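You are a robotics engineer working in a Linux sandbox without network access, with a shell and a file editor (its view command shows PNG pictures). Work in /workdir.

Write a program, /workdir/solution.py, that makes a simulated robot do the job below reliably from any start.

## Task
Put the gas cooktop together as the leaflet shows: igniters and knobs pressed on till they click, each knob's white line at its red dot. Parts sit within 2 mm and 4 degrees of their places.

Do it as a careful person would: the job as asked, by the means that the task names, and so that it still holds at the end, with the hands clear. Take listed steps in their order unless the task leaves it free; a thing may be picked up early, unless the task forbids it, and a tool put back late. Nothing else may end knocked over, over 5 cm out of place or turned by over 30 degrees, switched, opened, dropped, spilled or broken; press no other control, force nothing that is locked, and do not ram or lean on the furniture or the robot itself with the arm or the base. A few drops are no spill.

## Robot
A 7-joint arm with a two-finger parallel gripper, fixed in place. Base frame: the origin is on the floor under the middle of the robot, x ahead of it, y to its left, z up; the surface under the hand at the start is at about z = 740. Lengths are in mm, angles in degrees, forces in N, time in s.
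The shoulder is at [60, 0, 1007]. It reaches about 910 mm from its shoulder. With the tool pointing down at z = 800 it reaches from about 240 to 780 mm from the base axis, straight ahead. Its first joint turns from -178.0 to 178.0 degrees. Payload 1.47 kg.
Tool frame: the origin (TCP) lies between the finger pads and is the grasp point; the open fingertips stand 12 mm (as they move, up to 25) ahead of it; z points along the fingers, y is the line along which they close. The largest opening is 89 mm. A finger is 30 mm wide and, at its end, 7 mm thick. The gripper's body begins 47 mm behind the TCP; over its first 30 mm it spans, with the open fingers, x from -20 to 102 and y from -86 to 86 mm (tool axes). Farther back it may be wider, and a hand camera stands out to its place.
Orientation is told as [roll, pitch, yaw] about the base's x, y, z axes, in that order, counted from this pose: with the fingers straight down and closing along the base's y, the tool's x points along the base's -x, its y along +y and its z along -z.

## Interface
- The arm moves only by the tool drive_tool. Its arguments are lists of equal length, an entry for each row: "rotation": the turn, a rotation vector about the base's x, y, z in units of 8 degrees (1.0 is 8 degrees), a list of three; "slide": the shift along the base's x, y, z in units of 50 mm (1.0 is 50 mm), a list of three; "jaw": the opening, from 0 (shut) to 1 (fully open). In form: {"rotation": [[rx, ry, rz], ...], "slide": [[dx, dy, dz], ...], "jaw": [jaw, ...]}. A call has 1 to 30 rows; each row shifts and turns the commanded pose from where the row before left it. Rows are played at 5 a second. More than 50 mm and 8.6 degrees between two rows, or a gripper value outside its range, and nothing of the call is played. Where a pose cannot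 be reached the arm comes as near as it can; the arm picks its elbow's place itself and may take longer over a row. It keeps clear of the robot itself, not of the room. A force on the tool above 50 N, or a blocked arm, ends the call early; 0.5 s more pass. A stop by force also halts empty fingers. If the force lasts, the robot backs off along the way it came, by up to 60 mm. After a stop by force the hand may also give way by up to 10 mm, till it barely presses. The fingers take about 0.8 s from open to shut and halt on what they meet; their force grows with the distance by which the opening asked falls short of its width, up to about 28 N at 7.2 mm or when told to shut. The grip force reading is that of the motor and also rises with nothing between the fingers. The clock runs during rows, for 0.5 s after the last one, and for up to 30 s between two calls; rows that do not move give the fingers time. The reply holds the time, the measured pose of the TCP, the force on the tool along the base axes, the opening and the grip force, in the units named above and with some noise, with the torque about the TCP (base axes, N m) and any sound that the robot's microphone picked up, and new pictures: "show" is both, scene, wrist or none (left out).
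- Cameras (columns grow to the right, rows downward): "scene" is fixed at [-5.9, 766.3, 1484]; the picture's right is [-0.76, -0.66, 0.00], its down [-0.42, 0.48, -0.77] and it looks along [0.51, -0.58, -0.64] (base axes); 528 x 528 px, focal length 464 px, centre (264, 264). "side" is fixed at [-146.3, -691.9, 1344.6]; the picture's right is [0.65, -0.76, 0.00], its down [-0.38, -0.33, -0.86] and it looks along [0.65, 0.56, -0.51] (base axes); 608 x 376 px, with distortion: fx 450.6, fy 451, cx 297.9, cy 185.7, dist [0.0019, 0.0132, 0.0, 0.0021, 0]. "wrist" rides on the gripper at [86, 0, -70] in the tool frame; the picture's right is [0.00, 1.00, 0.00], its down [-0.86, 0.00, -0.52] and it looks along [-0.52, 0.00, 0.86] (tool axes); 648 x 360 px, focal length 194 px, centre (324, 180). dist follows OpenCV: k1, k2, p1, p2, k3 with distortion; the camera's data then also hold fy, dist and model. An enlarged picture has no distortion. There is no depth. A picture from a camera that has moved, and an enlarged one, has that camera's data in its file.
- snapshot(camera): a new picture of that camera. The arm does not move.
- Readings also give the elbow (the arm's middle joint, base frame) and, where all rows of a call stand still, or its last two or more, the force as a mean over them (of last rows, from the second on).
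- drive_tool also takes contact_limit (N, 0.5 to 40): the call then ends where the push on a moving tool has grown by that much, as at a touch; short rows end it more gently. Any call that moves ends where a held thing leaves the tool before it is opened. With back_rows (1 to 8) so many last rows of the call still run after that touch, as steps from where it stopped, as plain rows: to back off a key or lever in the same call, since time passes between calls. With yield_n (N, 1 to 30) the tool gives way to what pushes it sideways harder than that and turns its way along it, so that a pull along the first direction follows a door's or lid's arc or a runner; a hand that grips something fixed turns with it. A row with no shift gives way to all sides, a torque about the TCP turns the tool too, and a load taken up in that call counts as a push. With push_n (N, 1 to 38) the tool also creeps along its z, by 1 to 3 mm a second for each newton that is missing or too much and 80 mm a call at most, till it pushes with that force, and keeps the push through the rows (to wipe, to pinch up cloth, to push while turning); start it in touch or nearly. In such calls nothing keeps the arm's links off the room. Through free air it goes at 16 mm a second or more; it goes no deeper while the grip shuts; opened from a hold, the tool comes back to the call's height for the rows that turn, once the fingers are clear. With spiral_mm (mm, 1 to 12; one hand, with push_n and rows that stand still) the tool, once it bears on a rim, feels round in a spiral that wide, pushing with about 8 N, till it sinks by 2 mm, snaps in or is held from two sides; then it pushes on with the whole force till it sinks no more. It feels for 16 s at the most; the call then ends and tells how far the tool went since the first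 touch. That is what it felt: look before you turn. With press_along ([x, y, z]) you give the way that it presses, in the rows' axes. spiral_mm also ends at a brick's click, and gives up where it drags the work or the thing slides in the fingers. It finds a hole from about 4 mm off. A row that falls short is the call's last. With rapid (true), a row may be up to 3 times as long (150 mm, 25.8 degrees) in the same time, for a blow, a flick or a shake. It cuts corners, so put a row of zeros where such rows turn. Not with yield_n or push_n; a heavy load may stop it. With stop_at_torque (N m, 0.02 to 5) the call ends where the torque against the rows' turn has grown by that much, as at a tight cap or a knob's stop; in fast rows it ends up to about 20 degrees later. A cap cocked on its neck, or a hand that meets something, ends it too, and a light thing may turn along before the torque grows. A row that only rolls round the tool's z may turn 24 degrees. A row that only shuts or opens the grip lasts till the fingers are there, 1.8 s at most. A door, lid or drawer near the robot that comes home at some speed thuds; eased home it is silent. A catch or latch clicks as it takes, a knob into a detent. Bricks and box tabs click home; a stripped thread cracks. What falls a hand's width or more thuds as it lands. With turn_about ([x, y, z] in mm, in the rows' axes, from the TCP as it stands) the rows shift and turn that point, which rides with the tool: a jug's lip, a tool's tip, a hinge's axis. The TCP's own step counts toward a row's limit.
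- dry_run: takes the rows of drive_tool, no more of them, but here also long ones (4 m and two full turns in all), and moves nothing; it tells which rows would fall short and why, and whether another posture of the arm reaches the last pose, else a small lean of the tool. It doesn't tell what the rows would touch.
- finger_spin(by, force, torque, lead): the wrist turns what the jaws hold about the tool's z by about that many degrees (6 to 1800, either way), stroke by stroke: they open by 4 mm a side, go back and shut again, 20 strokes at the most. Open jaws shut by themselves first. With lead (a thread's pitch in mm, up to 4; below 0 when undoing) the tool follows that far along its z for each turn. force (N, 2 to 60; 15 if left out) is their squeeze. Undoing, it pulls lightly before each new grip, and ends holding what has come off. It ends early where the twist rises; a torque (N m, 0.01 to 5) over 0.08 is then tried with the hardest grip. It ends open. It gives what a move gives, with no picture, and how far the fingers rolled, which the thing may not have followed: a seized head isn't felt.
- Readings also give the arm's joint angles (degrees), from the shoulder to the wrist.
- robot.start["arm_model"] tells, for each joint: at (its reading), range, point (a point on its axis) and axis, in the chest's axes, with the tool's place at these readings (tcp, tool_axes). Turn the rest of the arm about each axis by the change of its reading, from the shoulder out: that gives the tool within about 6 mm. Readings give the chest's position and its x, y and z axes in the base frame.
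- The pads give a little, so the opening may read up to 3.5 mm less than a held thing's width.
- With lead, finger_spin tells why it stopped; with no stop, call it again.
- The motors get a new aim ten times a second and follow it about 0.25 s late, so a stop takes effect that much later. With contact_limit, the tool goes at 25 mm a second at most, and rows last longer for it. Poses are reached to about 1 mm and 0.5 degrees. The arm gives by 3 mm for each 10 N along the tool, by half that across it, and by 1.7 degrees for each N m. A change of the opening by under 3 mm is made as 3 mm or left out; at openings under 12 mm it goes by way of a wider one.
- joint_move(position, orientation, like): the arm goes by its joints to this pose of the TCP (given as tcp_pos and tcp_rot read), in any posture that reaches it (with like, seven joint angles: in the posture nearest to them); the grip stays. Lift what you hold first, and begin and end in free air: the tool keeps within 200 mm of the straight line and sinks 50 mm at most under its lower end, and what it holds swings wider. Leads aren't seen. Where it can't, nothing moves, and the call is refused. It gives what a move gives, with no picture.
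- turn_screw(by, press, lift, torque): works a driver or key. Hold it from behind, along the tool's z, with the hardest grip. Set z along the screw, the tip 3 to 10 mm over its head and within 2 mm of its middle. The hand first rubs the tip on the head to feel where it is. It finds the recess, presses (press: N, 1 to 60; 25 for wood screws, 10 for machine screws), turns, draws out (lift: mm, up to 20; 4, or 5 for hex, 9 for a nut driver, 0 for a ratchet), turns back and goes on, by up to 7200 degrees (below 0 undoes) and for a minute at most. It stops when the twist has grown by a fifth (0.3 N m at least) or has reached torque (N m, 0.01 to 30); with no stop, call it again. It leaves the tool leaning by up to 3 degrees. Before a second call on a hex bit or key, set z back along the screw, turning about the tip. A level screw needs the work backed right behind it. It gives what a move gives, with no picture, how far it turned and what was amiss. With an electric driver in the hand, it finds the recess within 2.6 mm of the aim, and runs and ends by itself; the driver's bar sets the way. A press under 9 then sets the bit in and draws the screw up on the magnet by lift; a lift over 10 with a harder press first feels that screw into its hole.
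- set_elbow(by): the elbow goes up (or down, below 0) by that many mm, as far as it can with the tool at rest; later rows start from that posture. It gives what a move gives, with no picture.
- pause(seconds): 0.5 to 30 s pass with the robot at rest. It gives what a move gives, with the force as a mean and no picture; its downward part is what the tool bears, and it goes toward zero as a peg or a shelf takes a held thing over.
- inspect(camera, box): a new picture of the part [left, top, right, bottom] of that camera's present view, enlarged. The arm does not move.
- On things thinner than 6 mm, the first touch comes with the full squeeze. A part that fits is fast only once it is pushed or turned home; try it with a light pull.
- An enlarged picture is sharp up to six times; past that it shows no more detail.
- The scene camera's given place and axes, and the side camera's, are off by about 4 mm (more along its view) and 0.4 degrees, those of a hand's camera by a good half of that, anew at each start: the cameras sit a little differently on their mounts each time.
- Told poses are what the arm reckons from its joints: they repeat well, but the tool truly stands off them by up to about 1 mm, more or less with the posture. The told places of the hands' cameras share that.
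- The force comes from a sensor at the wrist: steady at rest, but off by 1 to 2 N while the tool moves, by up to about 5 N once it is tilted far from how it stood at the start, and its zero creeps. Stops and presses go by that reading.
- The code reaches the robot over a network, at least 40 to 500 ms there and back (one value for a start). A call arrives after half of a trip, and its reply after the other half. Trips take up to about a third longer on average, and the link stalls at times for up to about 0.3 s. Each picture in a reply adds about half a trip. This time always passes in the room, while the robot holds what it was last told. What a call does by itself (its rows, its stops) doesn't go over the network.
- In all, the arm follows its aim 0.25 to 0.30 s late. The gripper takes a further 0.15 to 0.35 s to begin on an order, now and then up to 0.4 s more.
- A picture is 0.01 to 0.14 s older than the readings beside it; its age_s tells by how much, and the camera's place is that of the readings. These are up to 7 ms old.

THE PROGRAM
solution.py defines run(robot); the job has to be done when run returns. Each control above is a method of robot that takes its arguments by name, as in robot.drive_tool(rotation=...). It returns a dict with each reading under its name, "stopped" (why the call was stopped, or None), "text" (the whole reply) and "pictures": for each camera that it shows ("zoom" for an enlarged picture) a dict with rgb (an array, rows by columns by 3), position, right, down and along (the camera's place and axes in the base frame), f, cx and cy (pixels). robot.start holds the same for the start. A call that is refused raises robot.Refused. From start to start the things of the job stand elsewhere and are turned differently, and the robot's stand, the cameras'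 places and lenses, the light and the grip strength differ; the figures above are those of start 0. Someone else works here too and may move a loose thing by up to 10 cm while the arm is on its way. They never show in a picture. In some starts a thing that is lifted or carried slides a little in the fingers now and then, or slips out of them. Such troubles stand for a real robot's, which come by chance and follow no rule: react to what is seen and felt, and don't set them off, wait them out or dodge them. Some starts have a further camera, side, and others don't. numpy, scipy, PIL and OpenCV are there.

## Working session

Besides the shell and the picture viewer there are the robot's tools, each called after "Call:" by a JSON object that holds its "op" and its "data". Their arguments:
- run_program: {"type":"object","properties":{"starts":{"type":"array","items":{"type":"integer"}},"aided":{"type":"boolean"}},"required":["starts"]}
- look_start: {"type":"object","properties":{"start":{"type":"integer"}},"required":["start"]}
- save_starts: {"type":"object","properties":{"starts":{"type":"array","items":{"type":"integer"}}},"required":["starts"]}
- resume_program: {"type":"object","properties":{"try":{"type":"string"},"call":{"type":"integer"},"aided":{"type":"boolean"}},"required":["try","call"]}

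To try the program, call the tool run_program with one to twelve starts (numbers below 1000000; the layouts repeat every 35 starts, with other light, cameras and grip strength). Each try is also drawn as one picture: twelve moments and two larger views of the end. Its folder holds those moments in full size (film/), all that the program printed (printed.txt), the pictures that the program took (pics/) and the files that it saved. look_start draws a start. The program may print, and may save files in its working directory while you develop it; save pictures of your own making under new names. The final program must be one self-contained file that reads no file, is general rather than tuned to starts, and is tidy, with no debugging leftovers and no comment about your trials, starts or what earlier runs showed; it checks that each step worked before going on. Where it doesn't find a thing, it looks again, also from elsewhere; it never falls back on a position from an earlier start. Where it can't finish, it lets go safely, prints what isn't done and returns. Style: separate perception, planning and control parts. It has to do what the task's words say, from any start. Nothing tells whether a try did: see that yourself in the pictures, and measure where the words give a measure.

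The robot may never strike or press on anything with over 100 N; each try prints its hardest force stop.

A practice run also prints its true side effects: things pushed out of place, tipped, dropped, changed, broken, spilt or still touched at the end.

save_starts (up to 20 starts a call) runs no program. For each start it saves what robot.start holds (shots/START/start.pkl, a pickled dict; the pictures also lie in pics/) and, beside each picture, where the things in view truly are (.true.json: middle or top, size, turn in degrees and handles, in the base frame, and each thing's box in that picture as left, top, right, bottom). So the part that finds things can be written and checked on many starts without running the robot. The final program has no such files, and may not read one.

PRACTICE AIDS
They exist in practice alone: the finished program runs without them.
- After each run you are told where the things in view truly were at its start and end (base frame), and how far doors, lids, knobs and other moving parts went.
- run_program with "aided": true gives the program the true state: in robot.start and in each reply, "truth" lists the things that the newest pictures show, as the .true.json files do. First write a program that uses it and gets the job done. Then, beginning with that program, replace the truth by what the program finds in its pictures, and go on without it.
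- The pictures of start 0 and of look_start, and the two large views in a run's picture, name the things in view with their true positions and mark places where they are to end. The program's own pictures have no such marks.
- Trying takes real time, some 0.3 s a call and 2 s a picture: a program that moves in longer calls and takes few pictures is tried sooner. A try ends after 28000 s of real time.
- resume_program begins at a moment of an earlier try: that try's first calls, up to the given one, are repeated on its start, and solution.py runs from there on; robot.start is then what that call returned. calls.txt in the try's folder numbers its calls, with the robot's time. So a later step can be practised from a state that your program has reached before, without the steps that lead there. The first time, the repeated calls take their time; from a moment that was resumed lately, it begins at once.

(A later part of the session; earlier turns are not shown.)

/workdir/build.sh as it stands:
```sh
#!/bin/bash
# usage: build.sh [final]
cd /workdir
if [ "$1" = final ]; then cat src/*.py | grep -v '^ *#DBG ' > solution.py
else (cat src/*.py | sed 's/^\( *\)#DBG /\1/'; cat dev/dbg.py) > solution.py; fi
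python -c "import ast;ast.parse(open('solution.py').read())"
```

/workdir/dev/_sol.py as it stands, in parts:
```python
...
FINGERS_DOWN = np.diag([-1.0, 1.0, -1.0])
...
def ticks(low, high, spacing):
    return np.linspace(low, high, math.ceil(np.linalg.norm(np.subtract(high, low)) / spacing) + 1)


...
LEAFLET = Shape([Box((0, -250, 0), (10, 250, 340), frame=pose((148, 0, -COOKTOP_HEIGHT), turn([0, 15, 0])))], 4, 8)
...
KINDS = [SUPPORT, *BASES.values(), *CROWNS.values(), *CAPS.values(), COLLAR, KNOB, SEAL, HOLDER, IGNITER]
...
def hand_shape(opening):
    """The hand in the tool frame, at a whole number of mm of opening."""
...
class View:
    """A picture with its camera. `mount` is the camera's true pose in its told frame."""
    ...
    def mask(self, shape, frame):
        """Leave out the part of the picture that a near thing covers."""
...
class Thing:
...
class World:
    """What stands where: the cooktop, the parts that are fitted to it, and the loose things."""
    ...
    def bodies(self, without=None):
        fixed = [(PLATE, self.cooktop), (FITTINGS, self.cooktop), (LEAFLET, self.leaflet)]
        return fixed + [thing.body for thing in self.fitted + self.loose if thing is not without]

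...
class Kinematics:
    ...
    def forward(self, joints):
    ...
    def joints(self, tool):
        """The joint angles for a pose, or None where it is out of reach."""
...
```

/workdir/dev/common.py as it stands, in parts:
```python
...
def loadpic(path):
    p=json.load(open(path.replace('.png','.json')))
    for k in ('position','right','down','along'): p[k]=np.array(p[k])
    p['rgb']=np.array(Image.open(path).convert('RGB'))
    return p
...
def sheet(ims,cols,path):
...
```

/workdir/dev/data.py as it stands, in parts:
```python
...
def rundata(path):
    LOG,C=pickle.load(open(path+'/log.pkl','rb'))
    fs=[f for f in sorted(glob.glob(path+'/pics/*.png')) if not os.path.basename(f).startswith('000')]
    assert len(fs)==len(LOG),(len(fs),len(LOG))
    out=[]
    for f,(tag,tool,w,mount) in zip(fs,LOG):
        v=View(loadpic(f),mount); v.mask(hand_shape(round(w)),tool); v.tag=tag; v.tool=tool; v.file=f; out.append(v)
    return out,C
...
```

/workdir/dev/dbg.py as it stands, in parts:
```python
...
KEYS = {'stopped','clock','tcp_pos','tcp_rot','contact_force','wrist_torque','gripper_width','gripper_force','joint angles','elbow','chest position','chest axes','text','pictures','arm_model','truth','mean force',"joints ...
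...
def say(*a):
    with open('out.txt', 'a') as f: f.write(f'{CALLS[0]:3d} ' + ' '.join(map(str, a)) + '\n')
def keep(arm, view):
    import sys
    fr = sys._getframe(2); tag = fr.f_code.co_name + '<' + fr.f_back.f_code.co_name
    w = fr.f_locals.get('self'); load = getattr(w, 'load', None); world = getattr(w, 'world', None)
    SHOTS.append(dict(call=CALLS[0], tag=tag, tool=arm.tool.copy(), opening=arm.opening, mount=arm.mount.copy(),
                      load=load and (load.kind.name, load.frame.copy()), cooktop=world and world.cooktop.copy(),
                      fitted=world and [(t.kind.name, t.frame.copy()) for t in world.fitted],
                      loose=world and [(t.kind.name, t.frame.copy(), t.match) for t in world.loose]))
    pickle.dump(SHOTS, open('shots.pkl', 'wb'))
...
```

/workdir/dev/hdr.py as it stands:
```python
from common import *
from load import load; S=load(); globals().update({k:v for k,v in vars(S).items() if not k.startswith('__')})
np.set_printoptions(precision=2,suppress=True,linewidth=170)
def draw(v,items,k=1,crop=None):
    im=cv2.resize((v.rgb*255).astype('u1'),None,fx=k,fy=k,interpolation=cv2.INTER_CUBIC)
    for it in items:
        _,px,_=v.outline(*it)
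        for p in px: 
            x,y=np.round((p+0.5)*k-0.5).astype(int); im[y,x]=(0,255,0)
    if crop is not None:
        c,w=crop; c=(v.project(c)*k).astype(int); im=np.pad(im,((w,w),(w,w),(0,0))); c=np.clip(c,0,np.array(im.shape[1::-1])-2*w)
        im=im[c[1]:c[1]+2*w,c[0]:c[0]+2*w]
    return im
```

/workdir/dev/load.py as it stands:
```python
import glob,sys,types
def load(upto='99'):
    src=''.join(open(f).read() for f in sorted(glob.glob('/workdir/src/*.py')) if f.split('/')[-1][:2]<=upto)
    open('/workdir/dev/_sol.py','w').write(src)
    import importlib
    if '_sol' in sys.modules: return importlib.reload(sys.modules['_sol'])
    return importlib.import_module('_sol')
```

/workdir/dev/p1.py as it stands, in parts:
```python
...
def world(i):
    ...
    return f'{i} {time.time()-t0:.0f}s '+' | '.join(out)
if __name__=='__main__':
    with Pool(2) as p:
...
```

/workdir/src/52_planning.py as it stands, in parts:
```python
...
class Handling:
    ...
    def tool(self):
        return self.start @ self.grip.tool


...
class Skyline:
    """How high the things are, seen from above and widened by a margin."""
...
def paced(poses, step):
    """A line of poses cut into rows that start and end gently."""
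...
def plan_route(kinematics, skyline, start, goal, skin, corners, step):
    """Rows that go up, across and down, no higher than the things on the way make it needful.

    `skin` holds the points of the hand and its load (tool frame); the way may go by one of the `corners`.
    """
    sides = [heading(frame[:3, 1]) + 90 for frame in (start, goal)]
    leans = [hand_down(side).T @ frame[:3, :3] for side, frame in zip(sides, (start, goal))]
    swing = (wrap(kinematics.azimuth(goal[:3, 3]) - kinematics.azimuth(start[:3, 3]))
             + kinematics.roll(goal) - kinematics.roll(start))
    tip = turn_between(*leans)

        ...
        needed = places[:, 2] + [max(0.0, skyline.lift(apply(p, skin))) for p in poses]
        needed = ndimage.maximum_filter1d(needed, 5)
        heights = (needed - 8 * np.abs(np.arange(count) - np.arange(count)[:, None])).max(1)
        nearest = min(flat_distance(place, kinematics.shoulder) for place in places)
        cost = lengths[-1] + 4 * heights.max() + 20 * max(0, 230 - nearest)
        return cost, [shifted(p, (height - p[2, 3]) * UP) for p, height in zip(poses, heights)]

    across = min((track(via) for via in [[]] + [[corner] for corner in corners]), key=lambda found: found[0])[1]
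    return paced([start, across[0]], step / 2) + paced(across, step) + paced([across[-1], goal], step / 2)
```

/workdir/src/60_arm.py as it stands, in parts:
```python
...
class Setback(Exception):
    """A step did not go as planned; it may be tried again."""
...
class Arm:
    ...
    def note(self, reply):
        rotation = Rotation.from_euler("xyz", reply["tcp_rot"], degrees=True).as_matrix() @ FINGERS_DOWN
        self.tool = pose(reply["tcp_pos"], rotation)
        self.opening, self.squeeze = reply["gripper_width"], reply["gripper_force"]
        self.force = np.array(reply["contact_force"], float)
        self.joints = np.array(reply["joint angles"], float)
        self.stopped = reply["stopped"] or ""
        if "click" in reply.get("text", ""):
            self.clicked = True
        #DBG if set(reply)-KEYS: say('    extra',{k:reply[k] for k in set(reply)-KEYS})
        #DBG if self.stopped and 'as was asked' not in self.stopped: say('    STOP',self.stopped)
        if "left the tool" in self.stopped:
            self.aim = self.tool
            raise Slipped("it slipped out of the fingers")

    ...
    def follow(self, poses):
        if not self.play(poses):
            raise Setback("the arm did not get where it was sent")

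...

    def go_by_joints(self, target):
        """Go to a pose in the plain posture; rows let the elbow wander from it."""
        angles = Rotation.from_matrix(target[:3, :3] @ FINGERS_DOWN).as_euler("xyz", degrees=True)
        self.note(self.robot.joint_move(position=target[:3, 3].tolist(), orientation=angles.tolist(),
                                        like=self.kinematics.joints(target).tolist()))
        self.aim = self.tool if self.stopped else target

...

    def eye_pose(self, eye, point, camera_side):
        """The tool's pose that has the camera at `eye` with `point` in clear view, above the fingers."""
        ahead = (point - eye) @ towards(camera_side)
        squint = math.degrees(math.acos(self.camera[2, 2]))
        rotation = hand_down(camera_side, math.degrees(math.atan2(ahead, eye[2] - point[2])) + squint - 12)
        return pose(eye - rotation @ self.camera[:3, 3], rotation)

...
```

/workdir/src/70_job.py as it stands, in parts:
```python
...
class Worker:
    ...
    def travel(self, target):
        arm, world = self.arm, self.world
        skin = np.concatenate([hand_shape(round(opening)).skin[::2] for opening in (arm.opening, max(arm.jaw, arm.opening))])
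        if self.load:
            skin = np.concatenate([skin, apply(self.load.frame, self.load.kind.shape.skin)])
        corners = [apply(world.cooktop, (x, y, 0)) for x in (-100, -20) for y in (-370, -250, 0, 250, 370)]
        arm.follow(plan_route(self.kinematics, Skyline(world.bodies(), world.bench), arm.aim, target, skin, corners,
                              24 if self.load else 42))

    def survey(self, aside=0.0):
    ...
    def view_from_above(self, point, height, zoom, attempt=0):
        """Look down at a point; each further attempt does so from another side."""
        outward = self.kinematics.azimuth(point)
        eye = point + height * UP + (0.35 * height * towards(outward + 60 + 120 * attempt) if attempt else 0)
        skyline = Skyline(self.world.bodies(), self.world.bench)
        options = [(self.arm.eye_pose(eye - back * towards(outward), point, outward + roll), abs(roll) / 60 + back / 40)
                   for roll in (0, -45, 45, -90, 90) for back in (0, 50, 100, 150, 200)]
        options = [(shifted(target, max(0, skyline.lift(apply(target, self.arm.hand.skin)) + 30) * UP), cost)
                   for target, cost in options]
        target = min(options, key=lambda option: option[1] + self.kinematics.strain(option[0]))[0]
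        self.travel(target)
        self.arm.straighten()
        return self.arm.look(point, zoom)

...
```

```bash
cd /workdir; cat runs/012_start0/out.txt; tail -25 runs/012_start0/calls.txt | cut -c1-200; ls runs/012_start0/pics | tail -12
```

```text
 10     extra {'stopped in row 20': "the force on the tool changed by as much as was asked; the commanded pose now lies on the row's line, as far along as the tool got"}
 20 CAL [ 0.79 -0.48 -0.28] [-0.05 -0.1  -0.06] [569.61  40.99 780.18] 0.19460241423106103 0.12494028481771596
 36 SURVEY [('pan support', 0.88), ('pan support', 0.85), ('small burner base', 0.94), ('large burner base', 0.84), ('knob collar', 0.86), ('igniter holder', 0.9), ('knob collar', 0.83), ('large burner crown', 0.85), ('burner knob', 0.88), ('small burner crown', 0.77), ('knob seal', 0.95), ('knob seal', 0.94), ('burner knob', 0.76), ('small burner cap', 0.92), ('large burner cap', 0.65), ('igniter', 0.81), ('igniter', 0.8)]
 37     straighten [  9.9 -57.   47.  166.7  28.7  50.8  39.9]
 39  take igniter [329.6 173.1 744.7] m 0.82 cost 0.9 open 21 w 9 grip [20.3  0.  16. ] lean 0 roll 68 79
 41   again 0.86 [ 0.1 -0.1  0.1]
 44     extra {'stopped in row 10': "the force on the tool changed by as much as was asked; the commanded pose now lies on the row's line, as far along as the tool got"}
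 44   down True [-0.2  0.5  0.6] [ 0.1 -0.2  0.9]
 45   shut 8.8 27.4 [0.1 0.3 0.1]
 47     extra {'stopped in row 12': "the force on the tool changed by as much as was asked; the commanded pose now lies on the row's line, as far along as the tool got"}
 50   cooktop 0.9 1352 [-0.55  0.45 -0.64  0.06]
 51   staged 0.86 [-1.3  1.6  0. ] -90
 51  take igniter [533.1  96.2 784.7] m 0.86 cost 2.6 open 21 w 9 grip [20.9  0.  33. ] lean 60 roll -104 49
 53   again 0.83 [-0.5 -0.3  0.1]
 56   down False [-1.3  1.6 -1.6] [ 0.2 -0.1  1.3]
 57   shut 9.2 28.0 [0.6 0.2 0.2]
 58     SHORT [ 3.9  2.6 -2.4 -1.9  0.9  3.8] [175.3 -82.4 -88.   58.6 -91.3 122.8 -14.1] [0.4 0.  0. ]
 58 SETBACK igniter the arm did not get where it was sent
 60     extra {'out of reach, approached as far as the arm can': 'row 3 (row 3: joint 1 at its end (1 is at the shoulder); short by 8.0 mm and 0.0 degrees)'}
 60     SHORT [ 0.   1.9 41.3  0.   0.   0.1] [175.3 -81.2 -87.7  58.2 -90.6 123.6 -14.5] [ 0.3  0.2 -0.3]
36 68.7 s inspect
37 102.8 s drive_tool
38 104.8 s joint_move
39 105.2 s inspect
40 113.8 s drive_tool
41 114.1 s inspect
42 116.3 s drive_tool
43 120.1 s drive_tool
44 122.9 s drive_tool
45 125.0 s drive_tool
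46 130.1 s drive_tool
47 133.7 s drive_tool
48 135.8 s drive_tool
49 138.2 s drive_tool
50 138.5 s snapshot
51 139.1 s inspect
52 145.7 s drive_tool
53 146.0 s inspect
54 148.2 s drive_tool
55 151.9 s drive_tool
56 154.8 s drive_tool
57 157.0 s drive_tool
58 164.0 s drive_tool
59 166.1 s drive_tool
60 167.7 s drive_tool
045_zoom.json
045_zoom.png
050_zoom.json
050_zoom.png
053_zoom.json
053_zoom.png
065_wrist.json
065_wrist.png
066_zoom.json
066_zoom.png
069_zoom.json
069_zoom.png
```

View /workdir/runs/012_start0/film.png

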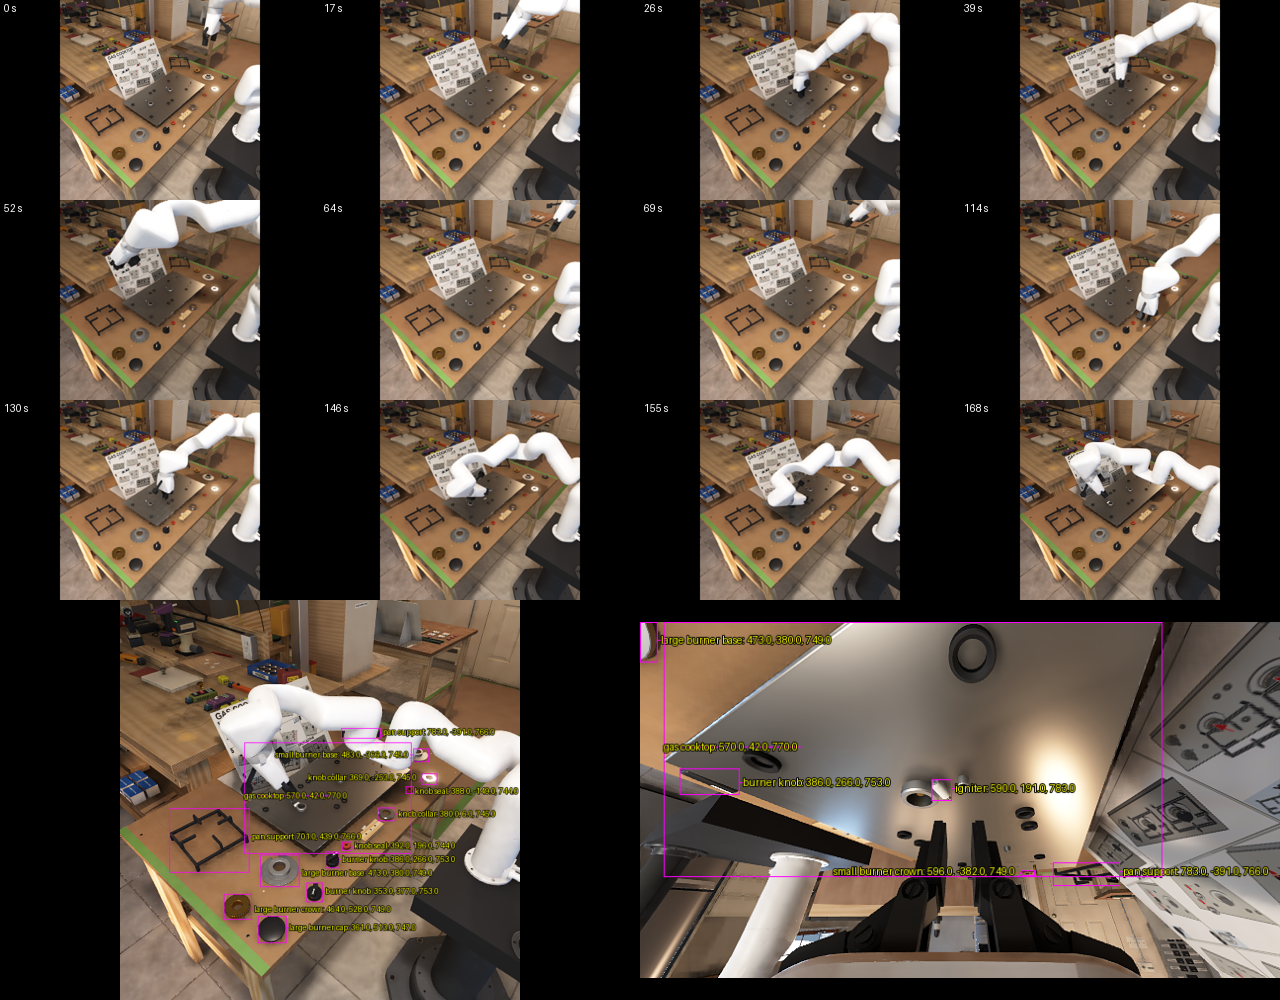

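```bash
cd /workdir; sed -n 1,36p runs/012_start0/calls.txt | tr '\n' ';' | cut -c1-1200; cd dev; python -c "
from common import *
sheet([np.array(Image.open(f'/workdir/runs/012_start0/pics/{n}.png').convert('RGB')) for n in ('053_zoom','065_wrist','066_zoom','069_zoom')],2,'/tmp/a.png')"
```

```text
1 4.0 s joint_move;2 4.3 s inspect;3 6.3 s joint_move;4 6.8 s inspect;5 8.7 s joint_move;6 9.1 s inspect;7 16.7 s drive_tool;8 18.7 s joint_move;9 21.1 s drive_tool;10 26.0 s drive_tool;11 27.4 s pause;12 29.5 s drive_tool;13 32.6 s joint_move;14 32.9 s snapshot;15 35.6 s joint_move;16 36.0 s snapshot;17 38.6 s joint_move;18 39.0 s snapshot;19 41.6 s joint_move;20 42.0 s snapshot;21 44.7 s drive_tool;22 49.5 s drive_tool;23 52.4 s joint_move;24 52.8 s inspect;25 54.4 s joint_move;26 54.7 s inspect;27 57.2 s joint_move;28 57.5 s inspect;29 59.9 s joint_move;30 60.2 s inspect;31 63.5 s joint_move;32 63.9 s inspect;33 66.4 s joint_move;34 66.8 s inspect;35 68.4 s joint_move;36 68.7 s inspect;
```

View /tmp/a.png

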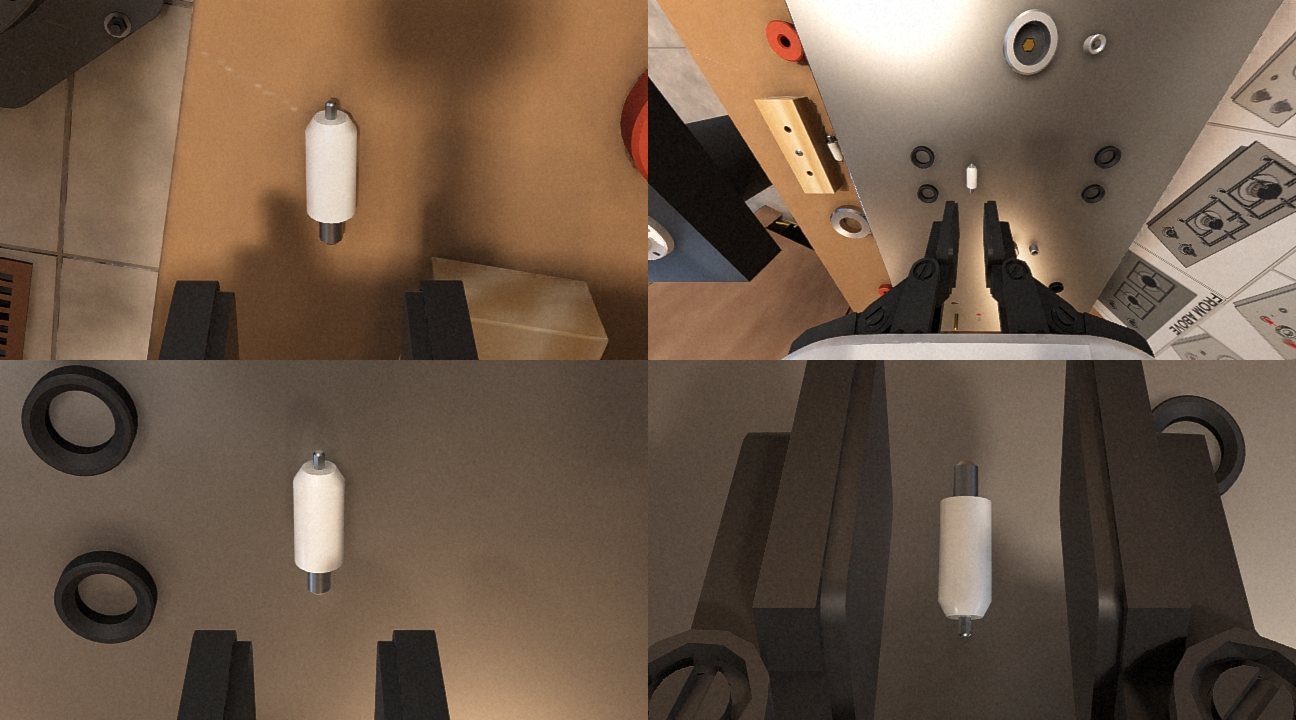

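```bash
cd /workdir; python - <<'E'
import re
p='src/52_planning.py'; s=open(p).read()
s=s.replace('''    """Rows that go up, across and down, no higher than the things on the way make it needful.
''','''    """Legs of rows that go up, across and down, no higher than the things on the way make it needful.
''')
s=s.replace('''    return paced([start, across[0]], step / 2) + paced(across, step) + paced([across[-1], goal], step / 2)
''','''    cuts = np.linspace(0, len(across) - 1, math.ceil(max(len(across) / 35, abs(swing) / 65)) + 1).astype(int)
    legs = [paced(across[first:last + 1], step) for first, last in zip(cuts, cuts[1:])]
    return [paced([start, across[0]], step / 2) + legs[0], *legs[1:], paced([across[-1], goal], step / 2)]
''')
open(p,'w').write(s)
p='src/60_arm.py'; s=open(p).read()
a=s.index('    def go_by_joints'); b=s.index('    def eye_pose')
s=s[:a]+'''    def go_by_joints(self, target, like=None):
        """Go to a pose, in the plain posture unless another is given."""
        like = self.kinematics.joints(target) if like is None else like
        if like is None:
            raise Setback("the place is out of reach")
        angles = Rotation.from_matrix(target[:3, :3] @ FINGERS_DOWN).as_euler("xyz", degrees=True)
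        self.note(self.robot.joint_move(position=target[:3, 3].tolist(), orientation=angles.tolist(), like=like.tolist()))
        self.aim = self.tool if self.stopped else target

    def straighten(self):
        """Rows let the elbow wander: bring it back to the plain posture, in steps that barely move the tool."""
        start, plain = self.joints, self.kinematics.joints(self.aim)
        if plain is None or np.abs(plain - start).max() < 20:
            return
        first, middle, last = (self.kinematics.forward(joints)[0][:3, 3] for joints in ticks(start, plain, 1e3)[[0]].tolist() + [(start + plain) / 2, plain])
        steps = math.ceil(math.sqrt(np.linalg.norm(middle - (first + last) / 2) / 4 + 0.1))
        #DBG say('    straighten',start,steps)
        for step in range(1, steps + 1):
            self.go_by_joints(self.aim, start + (plain - start) * step / steps)

'''+s[b:]
s=s.replace("for joints in ticks(start, plain, 1e3)[[0]].tolist() + [(start + plain) / 2, plain])","for joints in np.linspace(start, plain, 3))")
s=s.replace("#DBG if set(reply)-KEYS: say('    extra',{k:reply[k] for k in set(reply)-KEYS})","#DBG extra(reply)")
open(p,'w').write(s)
p='src/70_job.py'; s=open(p).read()
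s=s.replace('''        arm.follow(plan_route(self.kinematics, Skyline(world.bodies(), world.bench), arm.aim, target, skin, corners,
                              24 if self.load else 42))
''','''        skyline = Skyline(world.bodies(), world.bench)
        *legs, descent = plan_route(self.kinematics, skyline, arm.aim, target, skin, corners, 24 if self.load else 42)
        for leg in legs:
            arm.follow(leg)
            arm.straighten()
        arm.follow(descent)
''')
s=s.replace('''        self.travel(target)
        self.arm.straighten()
''','''        self.travel(target)
''')
open(p,'w').write(s)
p='dev/dbg.py'; s=open(p).read()
s=s.replace("def keep(","""def extra(reply):
    e = {k: reply[k] for k in set(reply) - KEYS if not k.startswith('stopped in row')}
    if e: say('    extra', e)
def keep(""",1)
open(p,'w').write(s)
E
./build.sh
```

```text
(no output)
```

Call:
{"op": "run_program", "data": {"starts": [0]}}

```text
start 0: the program crashed; ended at 755 s after 333 calls; force stops 0; side effects: none; picture: runs/013_start0/film.png
truly, at the start (base frame, mm): large burner base middle [473.0, 380.0, 749.0], turned -119.0 degrees; large burner crown middle [464.0, 528.0, 749.0], turned -164.0 degrees; large burner cap middle [361.0, 513.0, 747.0], turned -141.0 degrees; pan support middle [701.0, 439.0, 766.0], turned -6.0 degrees; knob seal middle [388.0, -149.0, 744.0], turned 103.0 degrees; knob collar middle [380.0, 6.0, 745.0], turned 168.0 degrees; small burner base middle [483.0, -366.0, 749.0], turned 165.0 degrees; small burner crown middle [596.0, -382.0, 749.0], turned -91.0 degrees; small burner cap middle [382.0, -449.0, 747.0], turned 179.0 degrees; pan support middle [783.0, -391.0, 766.0], turned -47.0 degrees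; knob seal middle [392.0, 196.0, 744.0], turned -81.0 degrees; knob collar middle [369.0, -253.0, 745.0], turned 128.0 degrees; igniter middle [331.0, 174.0, 744.0], turned -79.0 degrees; burner knob middle [353.0, 377.0, 753.0], turned 28.0 degrees; igniter middle [396.0, 107.0, 744.0], turned 97.0 degrees; burner knob middle [386.0, 266.0, 753.0], turned 172.0 degrees
truly, at the end (base frame, mm): large burner base middle [581.0, 151.0, 803.0], turned -148.0 degrees; large burner crown middle [515.0, 201.0, 788.0], turned 137.0 degrees; large burner cap middle [361.0, 513.0, 747.0], turned -141.0 degrees; pan support middle [701.0, 439.0, 766.0], turned -6.0 degrees; knob seal middle [388.0, -149.0, 744.0], turned 103.0 degrees; knob collar middle [380.0, 6.0, 745.0], turned 168.0 degrees; small burner base middle [569.0, 1.0, 793.0], turned -93.0 degrees; small burner crown middle [596.0, -382.0, 749.0], turned -91.0 degrees; small burner cap middle [382.0, -449.0, 747.0], turned 179.0 degrees; pan support middle [783.0, -391.0, 766.0], turned -47.0 degrees; knob seal middle [392.0, 196.0, 744.0], turned -81.0 degrees; knob collar middle [369.0, -253.0, 745.0], turned 128.0 degrees; igniter middle [610.0, 192.0, 796.0], turned 62.0 degrees; burner knob middle [353.0, 377.0, 753.0], turned 28.0 degrees; igniter middle [609.0, -15.0, 783.0], turned 63.0 degrees; burner knob middle [386.0, 266.0, 753.0], turned 172.0 degrees
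igniter the arm did not get where it was sent
igniter the fingers met something on the way down
igniter the fingers met something on the way down
igniter the fingers met something on the way down
igniter the arm did not get where it was sent
igniter it is not to be seen
large burner crown it slipped out of the fingers
large burner crown the arm did not get where it was sent
Traceback (most recent call last):
  File "solution.py", line 1603, in run
    worker.install(kind, at)
    ~~~~~~~~~~~~~~^^^^^^^^^^
  File "solution.py", line 1586, in install
    self.put(goal)
    ~~~~~~~~^^^^^^
  File "solution.py", line 1534, in put
    arm.glide(shifted(seated, hover), 5)
    ~~~~~~~~~^^^^^^^^^^^^^^^^^^^^^^^^^^^
  File "solution.py", line 1279, in glide
    self.follow(paced([self.aim, target], step))
    ~~~~~~~~~~~^^^^^^^^^^^^^^^^^^^^^^^^^^^^^^^^^
  File "solution.py", line 1276, in follow
    raise Setback("the arm did not get where it was sent")
<run_path>.Setback: the arm did not get where it was sent

During handling of the above exception, another exception occurred:

Traceback (most recent call last):
  File "solution.py", line 1642, in run
    _run(Counted(robot))
    ~~~~^^^^^^^^^^^^^^^^
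  File "solution.py", line 1609, in run
    worker.let_go()
    ~~~~~~~~~~~~~^^
  File "solution.py", line 1523, in let_go
    arm.glide(shifted(arm.aim, 55 * UP))
    ~~~~~~~~~^^^^^^^^^^^^^^^^^^^^^^^^^^^
  File "solution.py", line 1279, in glide
    self.follow(paced([self.aim, target], step))
    ~~~~~~~~~~~^^^^^^^^^^^^^^^^^^^^^^^^^^^^^^^^^
  File "solution.py", line 1276, in follow
    raise Setback("the arm did not get where it was sent")
<run_path>.Setback: the arm did not get where it was sent
```

```bash
cd /workdir; tail -n +4 runs/013_start0/out.txt | cut -c1-220
```

```text
 44  take igniter [329.6 172.9 744.7] m 0.82 cost 0.9 open 21 w 9 grip [20.3  0.  16. ] lean 0 roll 68 79
 45     straighten [ 63.  -37.5 -31.3 166.4 -27.6  40.   13.6] 2
 50   again 0.87 [ 0.6 -0.2  0.5]
 53   down True [-0.2  0.1  0.9] [ 0.2 -0.2  0.3]
 54   shut 8.8 28.2 [ 0.1 -0.1  0.3]
 55     straighten [ 33.2  15.6 -22.3 124.5   9.2  41.1 -85.5] 1
 61   cooktop 0.9 1364 [-0.03  0.26 -0.    0.04]
 62   staged 0.85 [-1.3  0.7  0. ] -90
 62  take igniter [533.1  95.2 784.7] m 0.85 cost 2.6 open 21 w 9 grip [20.9  0.  33. ] lean 60 roll -103 49
 66   again 0.85 [-0.4  0.3  0.2]
 69   down True [-0.5 -1.  -0.4] [0.8 0.1 0.7]
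 70   shut 8.8 28.0 [0.5 0.  0.3]
 75   cooktop 0.79 1483 [-0.07 -0.15  0.05 -0.08]
 76   held 0.70 [ 4.2 -0.7 -0.   0.   0.   0. ] 0.73 [ 4.1 -1.1  0.   0.   0.   0. ] 0.44 [-5.  -0.6  8.8  0.   5.5  0. ]
 79   put True [-1.  -1.   0.4 -0.  -0.  -0.2] [ 0.6 -0.5  0.7] False
 80    push [-1.  -1.   0.4 -0.  -0.  -0.2] -0.1 [ 0.5 -0.3  0.5] False
 81    push [-1.1 -0.9  0.3 -0.1 -0.1 -0.1] -0.6 [ 1.7 -1.6  2.5] False
 82    push [-1.  -0.8  0.3 -0.2 -0.  -0.1] -1.1 [ 0.5 -1.6  4.6] False
 83    push [-0.9 -0.8  0.3 -0.2 -0.  -0.1] -1.6 [ 0.7 -1.6  4.6] False
 84    push [-0.9 -0.8  0.3 -0.2 -0.  -0.1] -2.1 [ 0.8 -1.6  4.4] False
 85    push [-0.8 -0.8  0.2 -0.2 -0.  -0.1] -2.6 [ 0.1 -1.8  6.2] False
 86    push [-0.7 -0.8  0.2 -0.2 -0.  -0.1] -3.1 [ 0.  -1.6  6.2] False
 87    push [-0.7 -0.7  0.1 -0.4 -0.1 -0.2] -3.6 [ 0.1 -2.8  7.5] False
 88    push [-0.7 -0.7  0.1 -0.4 -0.1 -0.2] -4.1 [ 0.1 -2.9  7.5] False
 89    push [-0.7 -0.7  0.1 -0.5 -0.1 -0.2] -4.6 [-0.5 -3.1  9.3] False
 90    push [-0.6 -0.7  0.1 -0.4 -0.2 -0.2] -5.1 [-0.5 -3.1  9.6] False
 91    push [-0.6 -0.7 -0.  -0.5 -0.1 -0.2] -5.6 [-1.1 -3.3 11.2] False
 92    push [-0.5 -0.7 -0.  -0.5 -0.1 -0.2] -6.1 [-1.2 -3.4 11.3] False
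 93    push [-0.5 -0.6 -0.  -0.6 -0.1 -0.3] -6.6 [-1.6 -3.6 13. ] False
 94    push [-0.5 -0.6 -0.1 -0.6 -0.1 -0.3] -7.1 [-1.8 -3.5 13.1] False
 95    push [-0.4 -0.4 -0.3 -0.6 -0.1 -0.3] -7.6 [-2.5 -3.7 14.6] False
 96    push [-0.4 -0.4 -0.3 -0.6 -0.1 -0.3] -8.1 [-2.5 -3.8 14.8] False
 97     extra {'heard': 'snap'}
 97    push [-0.8 -1.1 -1.2 -0.6 -0.1 -0.3] -8.6 [-3.  -3.9 14.9] False
 98    push [-0.8 -1.1 -1.2 -0.6 -0.1 -0.3] -9.1 [-2.9 -4.  14.8] False
 99    push [-0.8 -1.1 -1.3 -0.6 -0.2 -0.3] -9.6 [-3.4 -3.9 16.4] False
100    push [-0.8 -1.1 -1.3 -0.6 -0.1 -0.4] -10.1 [-3.7 -4.1 16.4] False
101    push [-0.8 -1.  -1.3 -0.6 -0.2 -0.4] -10.6 [-4.4 -4.5 18.1] False
102    push [-0.8 -1.  -1.3 -0.6 -0.2 -0.4] -11.1 [-3.9 -4.4 18.1] False
103    push [-0.8 -1.  -1.4 -0.8 -0.1 -0.4] -11.6 [-4.4 -4.4 19.8] False
104    push [-0.7 -1.  -1.5 -0.8 -0.1 -0.4] -12.1 [-4.4 -4.4 19.7] False
105    push [-0.8 -1.  -1.6 -0.8 -0.1 -0.4] -12.6 [-4.4 -4.4 19.7] False
106    push [-0.8 -0.9 -1.6 -0.8 -0.1 -0.4] -13.1 [-5.  -4.6 21.4] False
107    push [-0.7 -0.9 -1.7 -0.8 -0.1 -0.4] -13.6 [-5.  -4.5 21.4] False
108    push [-0.7 -0.8 -1.8 -0.8 -0.1 -0.5] -14.1 [-5.7 -4.8 23. ] False
109     SHORT [  0.7   0.8 -12.8   0.8   0.1   0.5] [ 20.1  57.9  17.3  57.  -32.9  93.2 -30.9] [-5.6 -4.8 23.2]
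109    push [-0.7 -0.8 -1.8 -0.8 -0.1 -0.5] -1.8 [-5.6 -4.8 23.2] False
111     SHORT [ 1.2 -0.7 13.1 -0.6  0.  -0.6] [ 20.1  54.   17.6  56.7 -31.9  96.3 -32.8] [ 0.7 -0.1 -0.1]
111 SETBACK igniter the arm did not get where it was sent
112     straighten [  1.7   7.8  21.1 122.3  -3.1  56.    3.2] 1
115  take igniter [395.1 106.5 744.7] m 0.80 cost 9.8 open 34.3 w 29.3 grip [20.2 -9.  14.7] lean 0 roll -12 -11
118   again 0.86 [-0.3  0.1  1.1]
120   down True [-0.7 -0.2 18.4] [-0.4 -0.2  1.1]
120 SETBACK igniter the fingers met something on the way down
122  take igniter [395.4 106.6 744.7] m 0.76 cost 8.9 open 34.3 w 29.3 grip [20.2 -9.  14.7] lean 0 roll -12 -11
125   again 0.87 [-0.9 -0.1  1.8]
127   down True [-0.3  0.  18.4] [-0.2 -0.2  0.8]
127 SETBACK igniter the fingers met something on the way down
129  take igniter [395.3 106.5 744.7] m 0.77 cost 9.7 open 34.3 w 29.3 grip [20.2 -9.  14.7] lean 0 roll -12 -11
132   again 0.87 [-0.4  0.   1.1]
134   down True [-0.  -0.2  6.7] [ 1.9  0.2 -0.8]
134 SETBACK igniter the fingers met something on the way down
136  take igniter [395.3 106.4 744.7] m 0.77 cost 11.4 open 32.5 w 29.3 grip [20.2 -9.  14.7] lean 0 roll -11 -11
139   again 0.87 [ 0.   0.3 -0.1]
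142   down True [0.1 0.1 0.7] [0.2 0.2 0.7]
143   shut 28.8 28.2 [ 0.  -0.2  1. ]
149   cooktop 0.87 2576 [ 0.17 -0.02  0.13  0.03]
150   staged 0.84 [-2.4 -2.5  0. ] 90
150  take igniter [532.   94.9 784.7] m 0.84 cost 2.4 open 21 w 9 grip [20.9  0.  33. ] lean 60 roll 81 -48
153   again 0.82 [-0.2 -0.9 -0.2]
156   down True [-0.2 -0.  -0.1] [-0.3  0.   1. ]
157   shut 9.2 27.8 [-0.2 -0.1  0.6]
159     straighten [ 21.9  19.3 -21.6 116.    9.8  44.9  -4.3] 1
163   cooktop 0.77 1451 [-0.6  -0.07 -0.8  -0.06]
164   held 0.37 [3.  0.2 0.  0.  0.  0. ] 0.37 [ 3.   0.2 -0.   0.   0.   0. ] 0.57 [ 2.   0.4 -3.7  0.   8.9  0. ]
167   put True [ 0.  -0.3  6.2 -0.1  0.   0.2] [-0.2 -0.1  0.5] False
168    push [ 0.  -0.3  6.2 -0.1  0.   0.2] 5.7 [0.  0.  0.2] False
169    push [ 0.  -0.4  6.2 -0.   0.1  0.2] 5.2 [-0.3 -0.1  2.7] False
170    push [ 0.  -0.4  6.1 -0.   0.1  0.2] 4.7 [-0.3  0.   2.9] False
171    push [ 0.1 -0.4  6.1  0.1  0.2  0.2] 4.2 [-1.   0.   4.9] False
172    push [ 0.1 -0.5  6.1  0.1  0.2  0.2] 3.7 [-0.8 -0.2  5. ] False
173    push [ 0.  -0.4  6.2  0.   0.   0.2] 3.2 [-0.1 -1.   6. ] False
174    push [ 0.  -0.4  6.1  0.   0.   0.2] 2.7 [-0.3 -0.9  6.2] False
175    push [ 0.2 -0.5  6.   0.2  0.2  0.3] 2.2 [-2.1 -0.4  8.8] False
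176    push [ 0.2 -0.5  6.   0.2  0.2  0.3] 1.7 [-2.  -0.3  8.8] False
177    push [ 0.2 -0.5  6.1  0.2  0.2  0.3] 1.2 [-1.3 -1.2 10.2] False
178    push [ 0.2 -0.5  6.1  0.1  0.1  0.3] 0.7 [-1.4 -1.1 10.2] False
179    push [ 0.2 -0.6  6.   0.2  0.2  0.3] 0.2 [-2.  -1.3 12. ] False
180    push [ 0.2 -0.6  6.   0.2  0.2  0.3] -0.3 [-1.9 -1.2 11.8] False
181    push [ 0.3 -0.6  6.   0.3  0.2  0.4] -0.8 [-2.6 -1.3 13.7] False
182    push [ 0.3 -0.6  6.   0.3  0.2  0.3] -1.3 [-2.5 -1.3 13.8] False
183    push [ 0.7 -0.8  5.8  0.3  0.2  0.3] -1.8 [-2.4 -1.6 15. ] False
184    push [ 0.8 -0.9  5.7  0.3  0.2  0.3] -2.3 [-2.2 -1.7 14.8] False
185    push [ 1.9 -1.5  5.5  0.3  0.1  0.2] -2.8 [-1.4 -2.  15.4] False
186    push [ 1.9 -1.5  5.5  0.3  0.1  0.2] -3.3 [-1.3 -2.2 15.5] False
187     SHORT [-1.8  1.6 -9.3 -0.3  0.1 -0.2] [-11.6  55.7  -1.1  60.   23.5  96.6  33. ] [ 0.4 -2.1 15.6]
187    push [ 1.8 -1.6  5.5  0.3 -0.1  0.2] 5.5 [ 0.4 -2.1 15.6] False
188    push [ 1.9 -1.6  5.5  0.3 -0.1  0.2] 5.0 [ 0.  -2.2 17.3] False
189    push [ 1.9 -1.6  5.5  0.3 -0.1  0.2] 4.5 [ 0.1 -2.3 17.1] False
190    push [ 2.1 -1.9  5.3  0.3 -0.1  0.2] 4.0 [ 0.  -2.6 18.4] False
191    push [ 2.2 -1.9  5.3  0.3 -0.1  0.2] 3.5 [-0.1 -2.5 18.3] False
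192    push [ 3.1 -3.1  4.9  0.3 -0.3  0.1] 3.0 [ 1.3 -3.5 18.9] False
193    push [ 3.1 -3.2  4.8  0.3 -0.3  0.1] 2.5 [ 1.5 -3.4 18.9] False
194    push [ 3.5 -3.4  4.7  0.2 -0.2  0.1] 2.0 [ 1.2 -4.8 19.4] False
195    push [ 3.5 -3.6  4.5  0.2 -0.3  0.1] 1.5 [ 1.9 -4.2 19.4] False
196    push [ 4.1 -4.8  3.6  0.1 -0.4  0.1] 1.0 [ 3.  -5.4 19.3] False
197    push [ 4.2 -4.9  3.5  0.1 -0.3  0.1] 0.5 [ 2.1 -5.9 18.9] False
199     SHORT [-2.1  3.2 -0.2  0.4  0.3  0.2] [-11.7  55.9  -1.2  59.7  23.3  96.3  33. ] [-0.2  0.1  0.2]
200     SHORT [ 4.2 -5.   9.2 -0.  -0.7 -0. ] [-11.7  52.4  -0.9  58.6  23.4 101.1  35.3] [-0.1  0.   0. ]
200 SETBACK igniter the arm did not get where it was sent
215 SURVEY [('pan support', 0.89), ('pan support', 0.86), ('large burner base', 0.94), ('small burner base', 0.93), ('large burner crown', 0.93), ('knob collar', 0.86), ('burner knob', 0.91), ('knob collar', 0.79), ('bur
216     straighten [-25.5 -15.   33.5 104.4   8.   88.1   6.9] 2
233 SURVEY [('pan support', 0.89), ('pan support', 0.85), ('small burner base', 0.93), ('large burner base', 0.84), ('knob collar', 0.87), ('large burner crown', 0.87), ('igniter holder', 0.88), ('knob collar', 0.8), ('b
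236 SETBACK igniter it is not to be seen
238     straighten [-15.4  -6.8  23.7 146.8  23.8  14.2 -28.6] 1
240     straighten [ 20.2  -0.4  22.4 135.5   0.3  25.6  -0.2] 1
242  take large burner base [472.  379.4 749.2] m 0.84 cost 0.1 open 70 w 58 grip [ 0.   0.  27.7] lean 0 roll -22 30
245   again 0.79 [-0.3  0.4 74.3]
248   down False [0.5 0.  1. ] [ 0.  -0.3  0.1]
249   shut 56.8 27.3 [-0.3 -0.6  0. ]
250     straighten [  1.9  23.2  20.6 109.2 -10.8  49.2 -22.2] 1
252   cooktop 0.88 1165 [0.79 0.05 0.52 0.08]
253   held 0.77 [ 1.5 -0.7 -0.   0.  -0.  -0.5] 0.77 [ 1.4 -0.7  0.3  0.  -0.  -0.6] 0.78 [ 1.5 -0.6  0.3  0.   0.3 -1.2]
256   put True [ 0.6 -0.1 26.7 -0.1 -0.3 -0.2] [-0.5 -0.3 -0.1] False
259   check 0.29 [  1.   -1.3 -16.8]
261     straighten [-14.1   0.  -27.1 134.9   0.5  26.2  -0.5] 1
263  take small burner base [ 482.4 -367.1  749.2] m 0.96 cost 0.1 open 58 w 46 grip [ 0.   0.  29.6] lean 0 roll -34 30
264     straighten [-18.8  27.8 -25.2 104.5  15.   51.1  23.6] 2
268   again 0.83 [ 0.2  0.6 -0.3]
271   down False [0.2 0.2 1.4] [-0.3 -0.3  0.3]
272   shut 44.4 27.5 [ 0.1 -0.3  1.9]
274     straighten [-22.4  17.5  23.8 116.9  -9.5  47.5 -23.3] 1
276   cooktop 0.84 1108 [-0.62 -0.35 -0.16 -0.05]
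277   held 0.79 [ 3.4  0.2 -0.   0.   0.   0.3] 0.79 [3.3 0.2 0.1 0.  0.  0.4] 0.80 [ 3.3  0.2  0.1 -0.  -0.1  0.3]
281   put True [-0.  -0.   8.   0.1 -0.  -0. ] [-0.1 -0.7  0.4] False
284   check 0.56 [-3.6 -0.8 -4.7]
286     straighten [ 33.1  18.2  20.7 112.6 -11.5  31.4   7.8] 1
288  take large burner crown [462.2 527.5 748.7] m 0.84 cost 0.0 open 74.4 w 62.4 grip [ 0.   0.  27.2] lean 0 roll -3 0
291   again 0.82 [-0.5 -0.5  0. ]
294   down False [-0.1 -0.2  0.6] [-0.3 -0.2  0. ]
295   shut 60.8 27.8 [-0.2 -0.2 -0.1]
296     STOP stopped in row 13: the held thing left the tool; the commanded pose is now the measured one
296 SETBACK large burner crown it slipped out of the fingers
313 SURVEY [('pan support', 0.89), ('pan support', 0.86), ('large burner crown', 0.91), ('knob collar', 0.86), ('burner knob', 0.92), ('knob collar', 0.77), ('burner knob', 0.86), ('igniter holder', 0.81), ('knob seal', 
314     straighten [-20.3 -26.   21.9 140.5  32.1  38.8 -41. ] 2
317     straighten [ 18.3   9.6  26.9 122.7  -8.7  29.8   6.1] 1
320  take large burner crown [496.8 435.2 748.7] m 0.92 cost 0.0 open 74.4 w 62.4 grip [ 0.   0.  27.2] lean 0 roll -5 0
323   again 0.8 [-0.7 -0.4  0. ]
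326   down False [0.4 0.3 1.6] [-0.4 -0.3  0. ]
327   shut 60.0 27.7 [-0.2 -0.4  0.1]
328     extra {'heard': 'pop'}
329   cooktop 0.78 1515 [0.45 0.19 0.33 0.02]
330   held 0.77 [ 0.8  0.8 -0.   0.   0.   0. ] 0.78 [0.1 0.9 0.9 0.  0.  0. ] 0.78 [-0.5  0.9  1.3  0.   1.1 -0. ]
331     SHORT [-0.4  0.2 -6.8  0.2  0.1  0. ] [ 26.6  22.3  -6.5 108.7   3.1  49.   -1.7] [-4.9 -0.6  7.7]
331 SETBACK large burner crown the arm did not get where it was sent
333     SHORT [ 0.1 -0.3  6.   0.   0.   0. ] [ 26.6  18.2  -6.6 105.8   2.3  55.9  -1.1] [-0.2 -0.4 -0.3]
```

```bash
cd /workdir/dev; cat > sh.py <<'E'
from hdr import *
import os,sys
KN={k.name:k for k in KINDS}
def shots(run):
    path=glob.glob(f'/workdir/runs/{run}*')[0]
    L=pickle.load(open(path+'/shots.pkl','rb'))
    fs=[f for f in sorted(glob.glob(path+'/pics/*.png')) if not os.path.basename(f).startswith('000')]
    fs=fs[len(fs)-len(L):] if len(fs)>=len(L) else fs
    out={}
    for f,d in zip(fs,L):
        d['file']=f; out[d['call']]=d
    return out
def view(d,mask=True):
    v=View(loadpic(d['file']),d['mount'])
    if mask: v.mask(hand_shape(round(d['opening'])),d['tool'])
    return v
def world(d):
    W=World(d['cooktop']); W.fitted=[Thing(KN[n],f) for n,f in d['fitted']]; W.loose=[Thing(KN[n],f,m) for n,f,m in d['loose']]; return W
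def overlay(d,after=None,k=1):
    v=view(d,False); items=[]; e=after or d
    if e['cooktop'] is not None:
        items=[b for b in world(e).bodies() if b[0] is not LEAFLET]
    if e['load']: items.append((KN[e['load'][0]].shape,d['tool']@e['load'][1]))
    im=draw(v,items,k); cv2.putText(im,f"{d['call']} {d['tag']}",(4,14),0,0.45,(255,255,0),1); return im
if __name__=='__main__':
    S_=shots(sys.argv[1])
    if len(sys.argv)==2:
        print(' | '.join(f"{c} {d['tag']}" for c,d in S_.items()))
    else:
        cs=list(S_); ims=[]
        for a in sys.argv[2:]:
            raw=a.endswith('r'); nxt=a.endswith('n'); c=int(a.rstrip('rn')); d=S_[c]
            ims.append((view(d).rgb*255).astype('u1') if raw else overlay(d,S_[cs[cs.index(c)+1]] if nxt else None))
        sheet(ims,2,'/tmp/a.png')
E
python sh.py 013 | cut -c1-1800; python sh.py 013 76 164 118 114n 245 241n
```

```text
2 locate_cooktop<run | 4 locate_cooktop<run | 6 locate_cooktop<run | 14 measure_cooktop<run | 16 measure_cooktop<run | 18 measure_cooktop<run | 20 measure_cooktop<run | 25 survey<run | 27 survey<run | 29 survey<run | 31 survey<run | 33 survey<run | 35 survey<run | 37 survey<run | 44 view_from_above<find | 50 zoom_on<take | 61 sight_cooktop<stage_igniter | 62 zoom_on<stage_igniter | 66 zoom_on<take | 75 sight_cooktop<put | 76 zoom_on<sight_load | 115 view_from_above<find | 118 zoom_on<take | 122 view_from_above<find | 125 zoom_on<take | 129 view_from_above<find | 132 zoom_on<take | 136 view_from_above<find | 139 zoom_on<take | 149 sight_cooktop<stage_igniter | 150 zoom_on<stage_igniter | 153 zoom_on<take | 163 sight_cooktop<put | 164 zoom_on<sight_load | 203 survey<find | 205 survey<find | 207 survey<find | 209 survey<find | 211 survey<find | 213 survey<find | 215 survey<find | 221 survey<find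 | 223 survey<find | 225 survey<find | 227 survey<find | 229 survey<find | 231 survey<find | 233 survey<find | 236 view_from_above<find | 242 view_from_above<find | 245 zoom_on<take | 252 sight_cooktop<put | 253 zoom_on<sight_load | 259 zoom_on<put | 263 view_from_above<find | 268 zoom_on<take | 276 sight_cooktop<put | 277 zoom_on<sight_load | 284 zoom_on<put | 288 view_from_above<find | 291 zoom_on<take | 301 survey<find | 303 survey<find | 305 survey<find | 307 survey<find | 309 survey<find | 311 survey<find | 313 survey<find | 320 view_from_above<find | 323 zoom_on<take | 329 sight_cooktop<put | 330 zoom_on<sight_loadTraceback (most recent call last):
  File "/workdir/dev/sh.py", line 32, in <module>
    raw=a.endswith('r'); nxt=a.endswith('n'); c=int(a.rstrip('rn')); d=S_[c]
                                                                       ~~^^^
KeyError: 114
```

```bash
cd /workdir/dev; python sh.py 013 76r 164r 118 115n 245 242n
```

```text
(no output)
```

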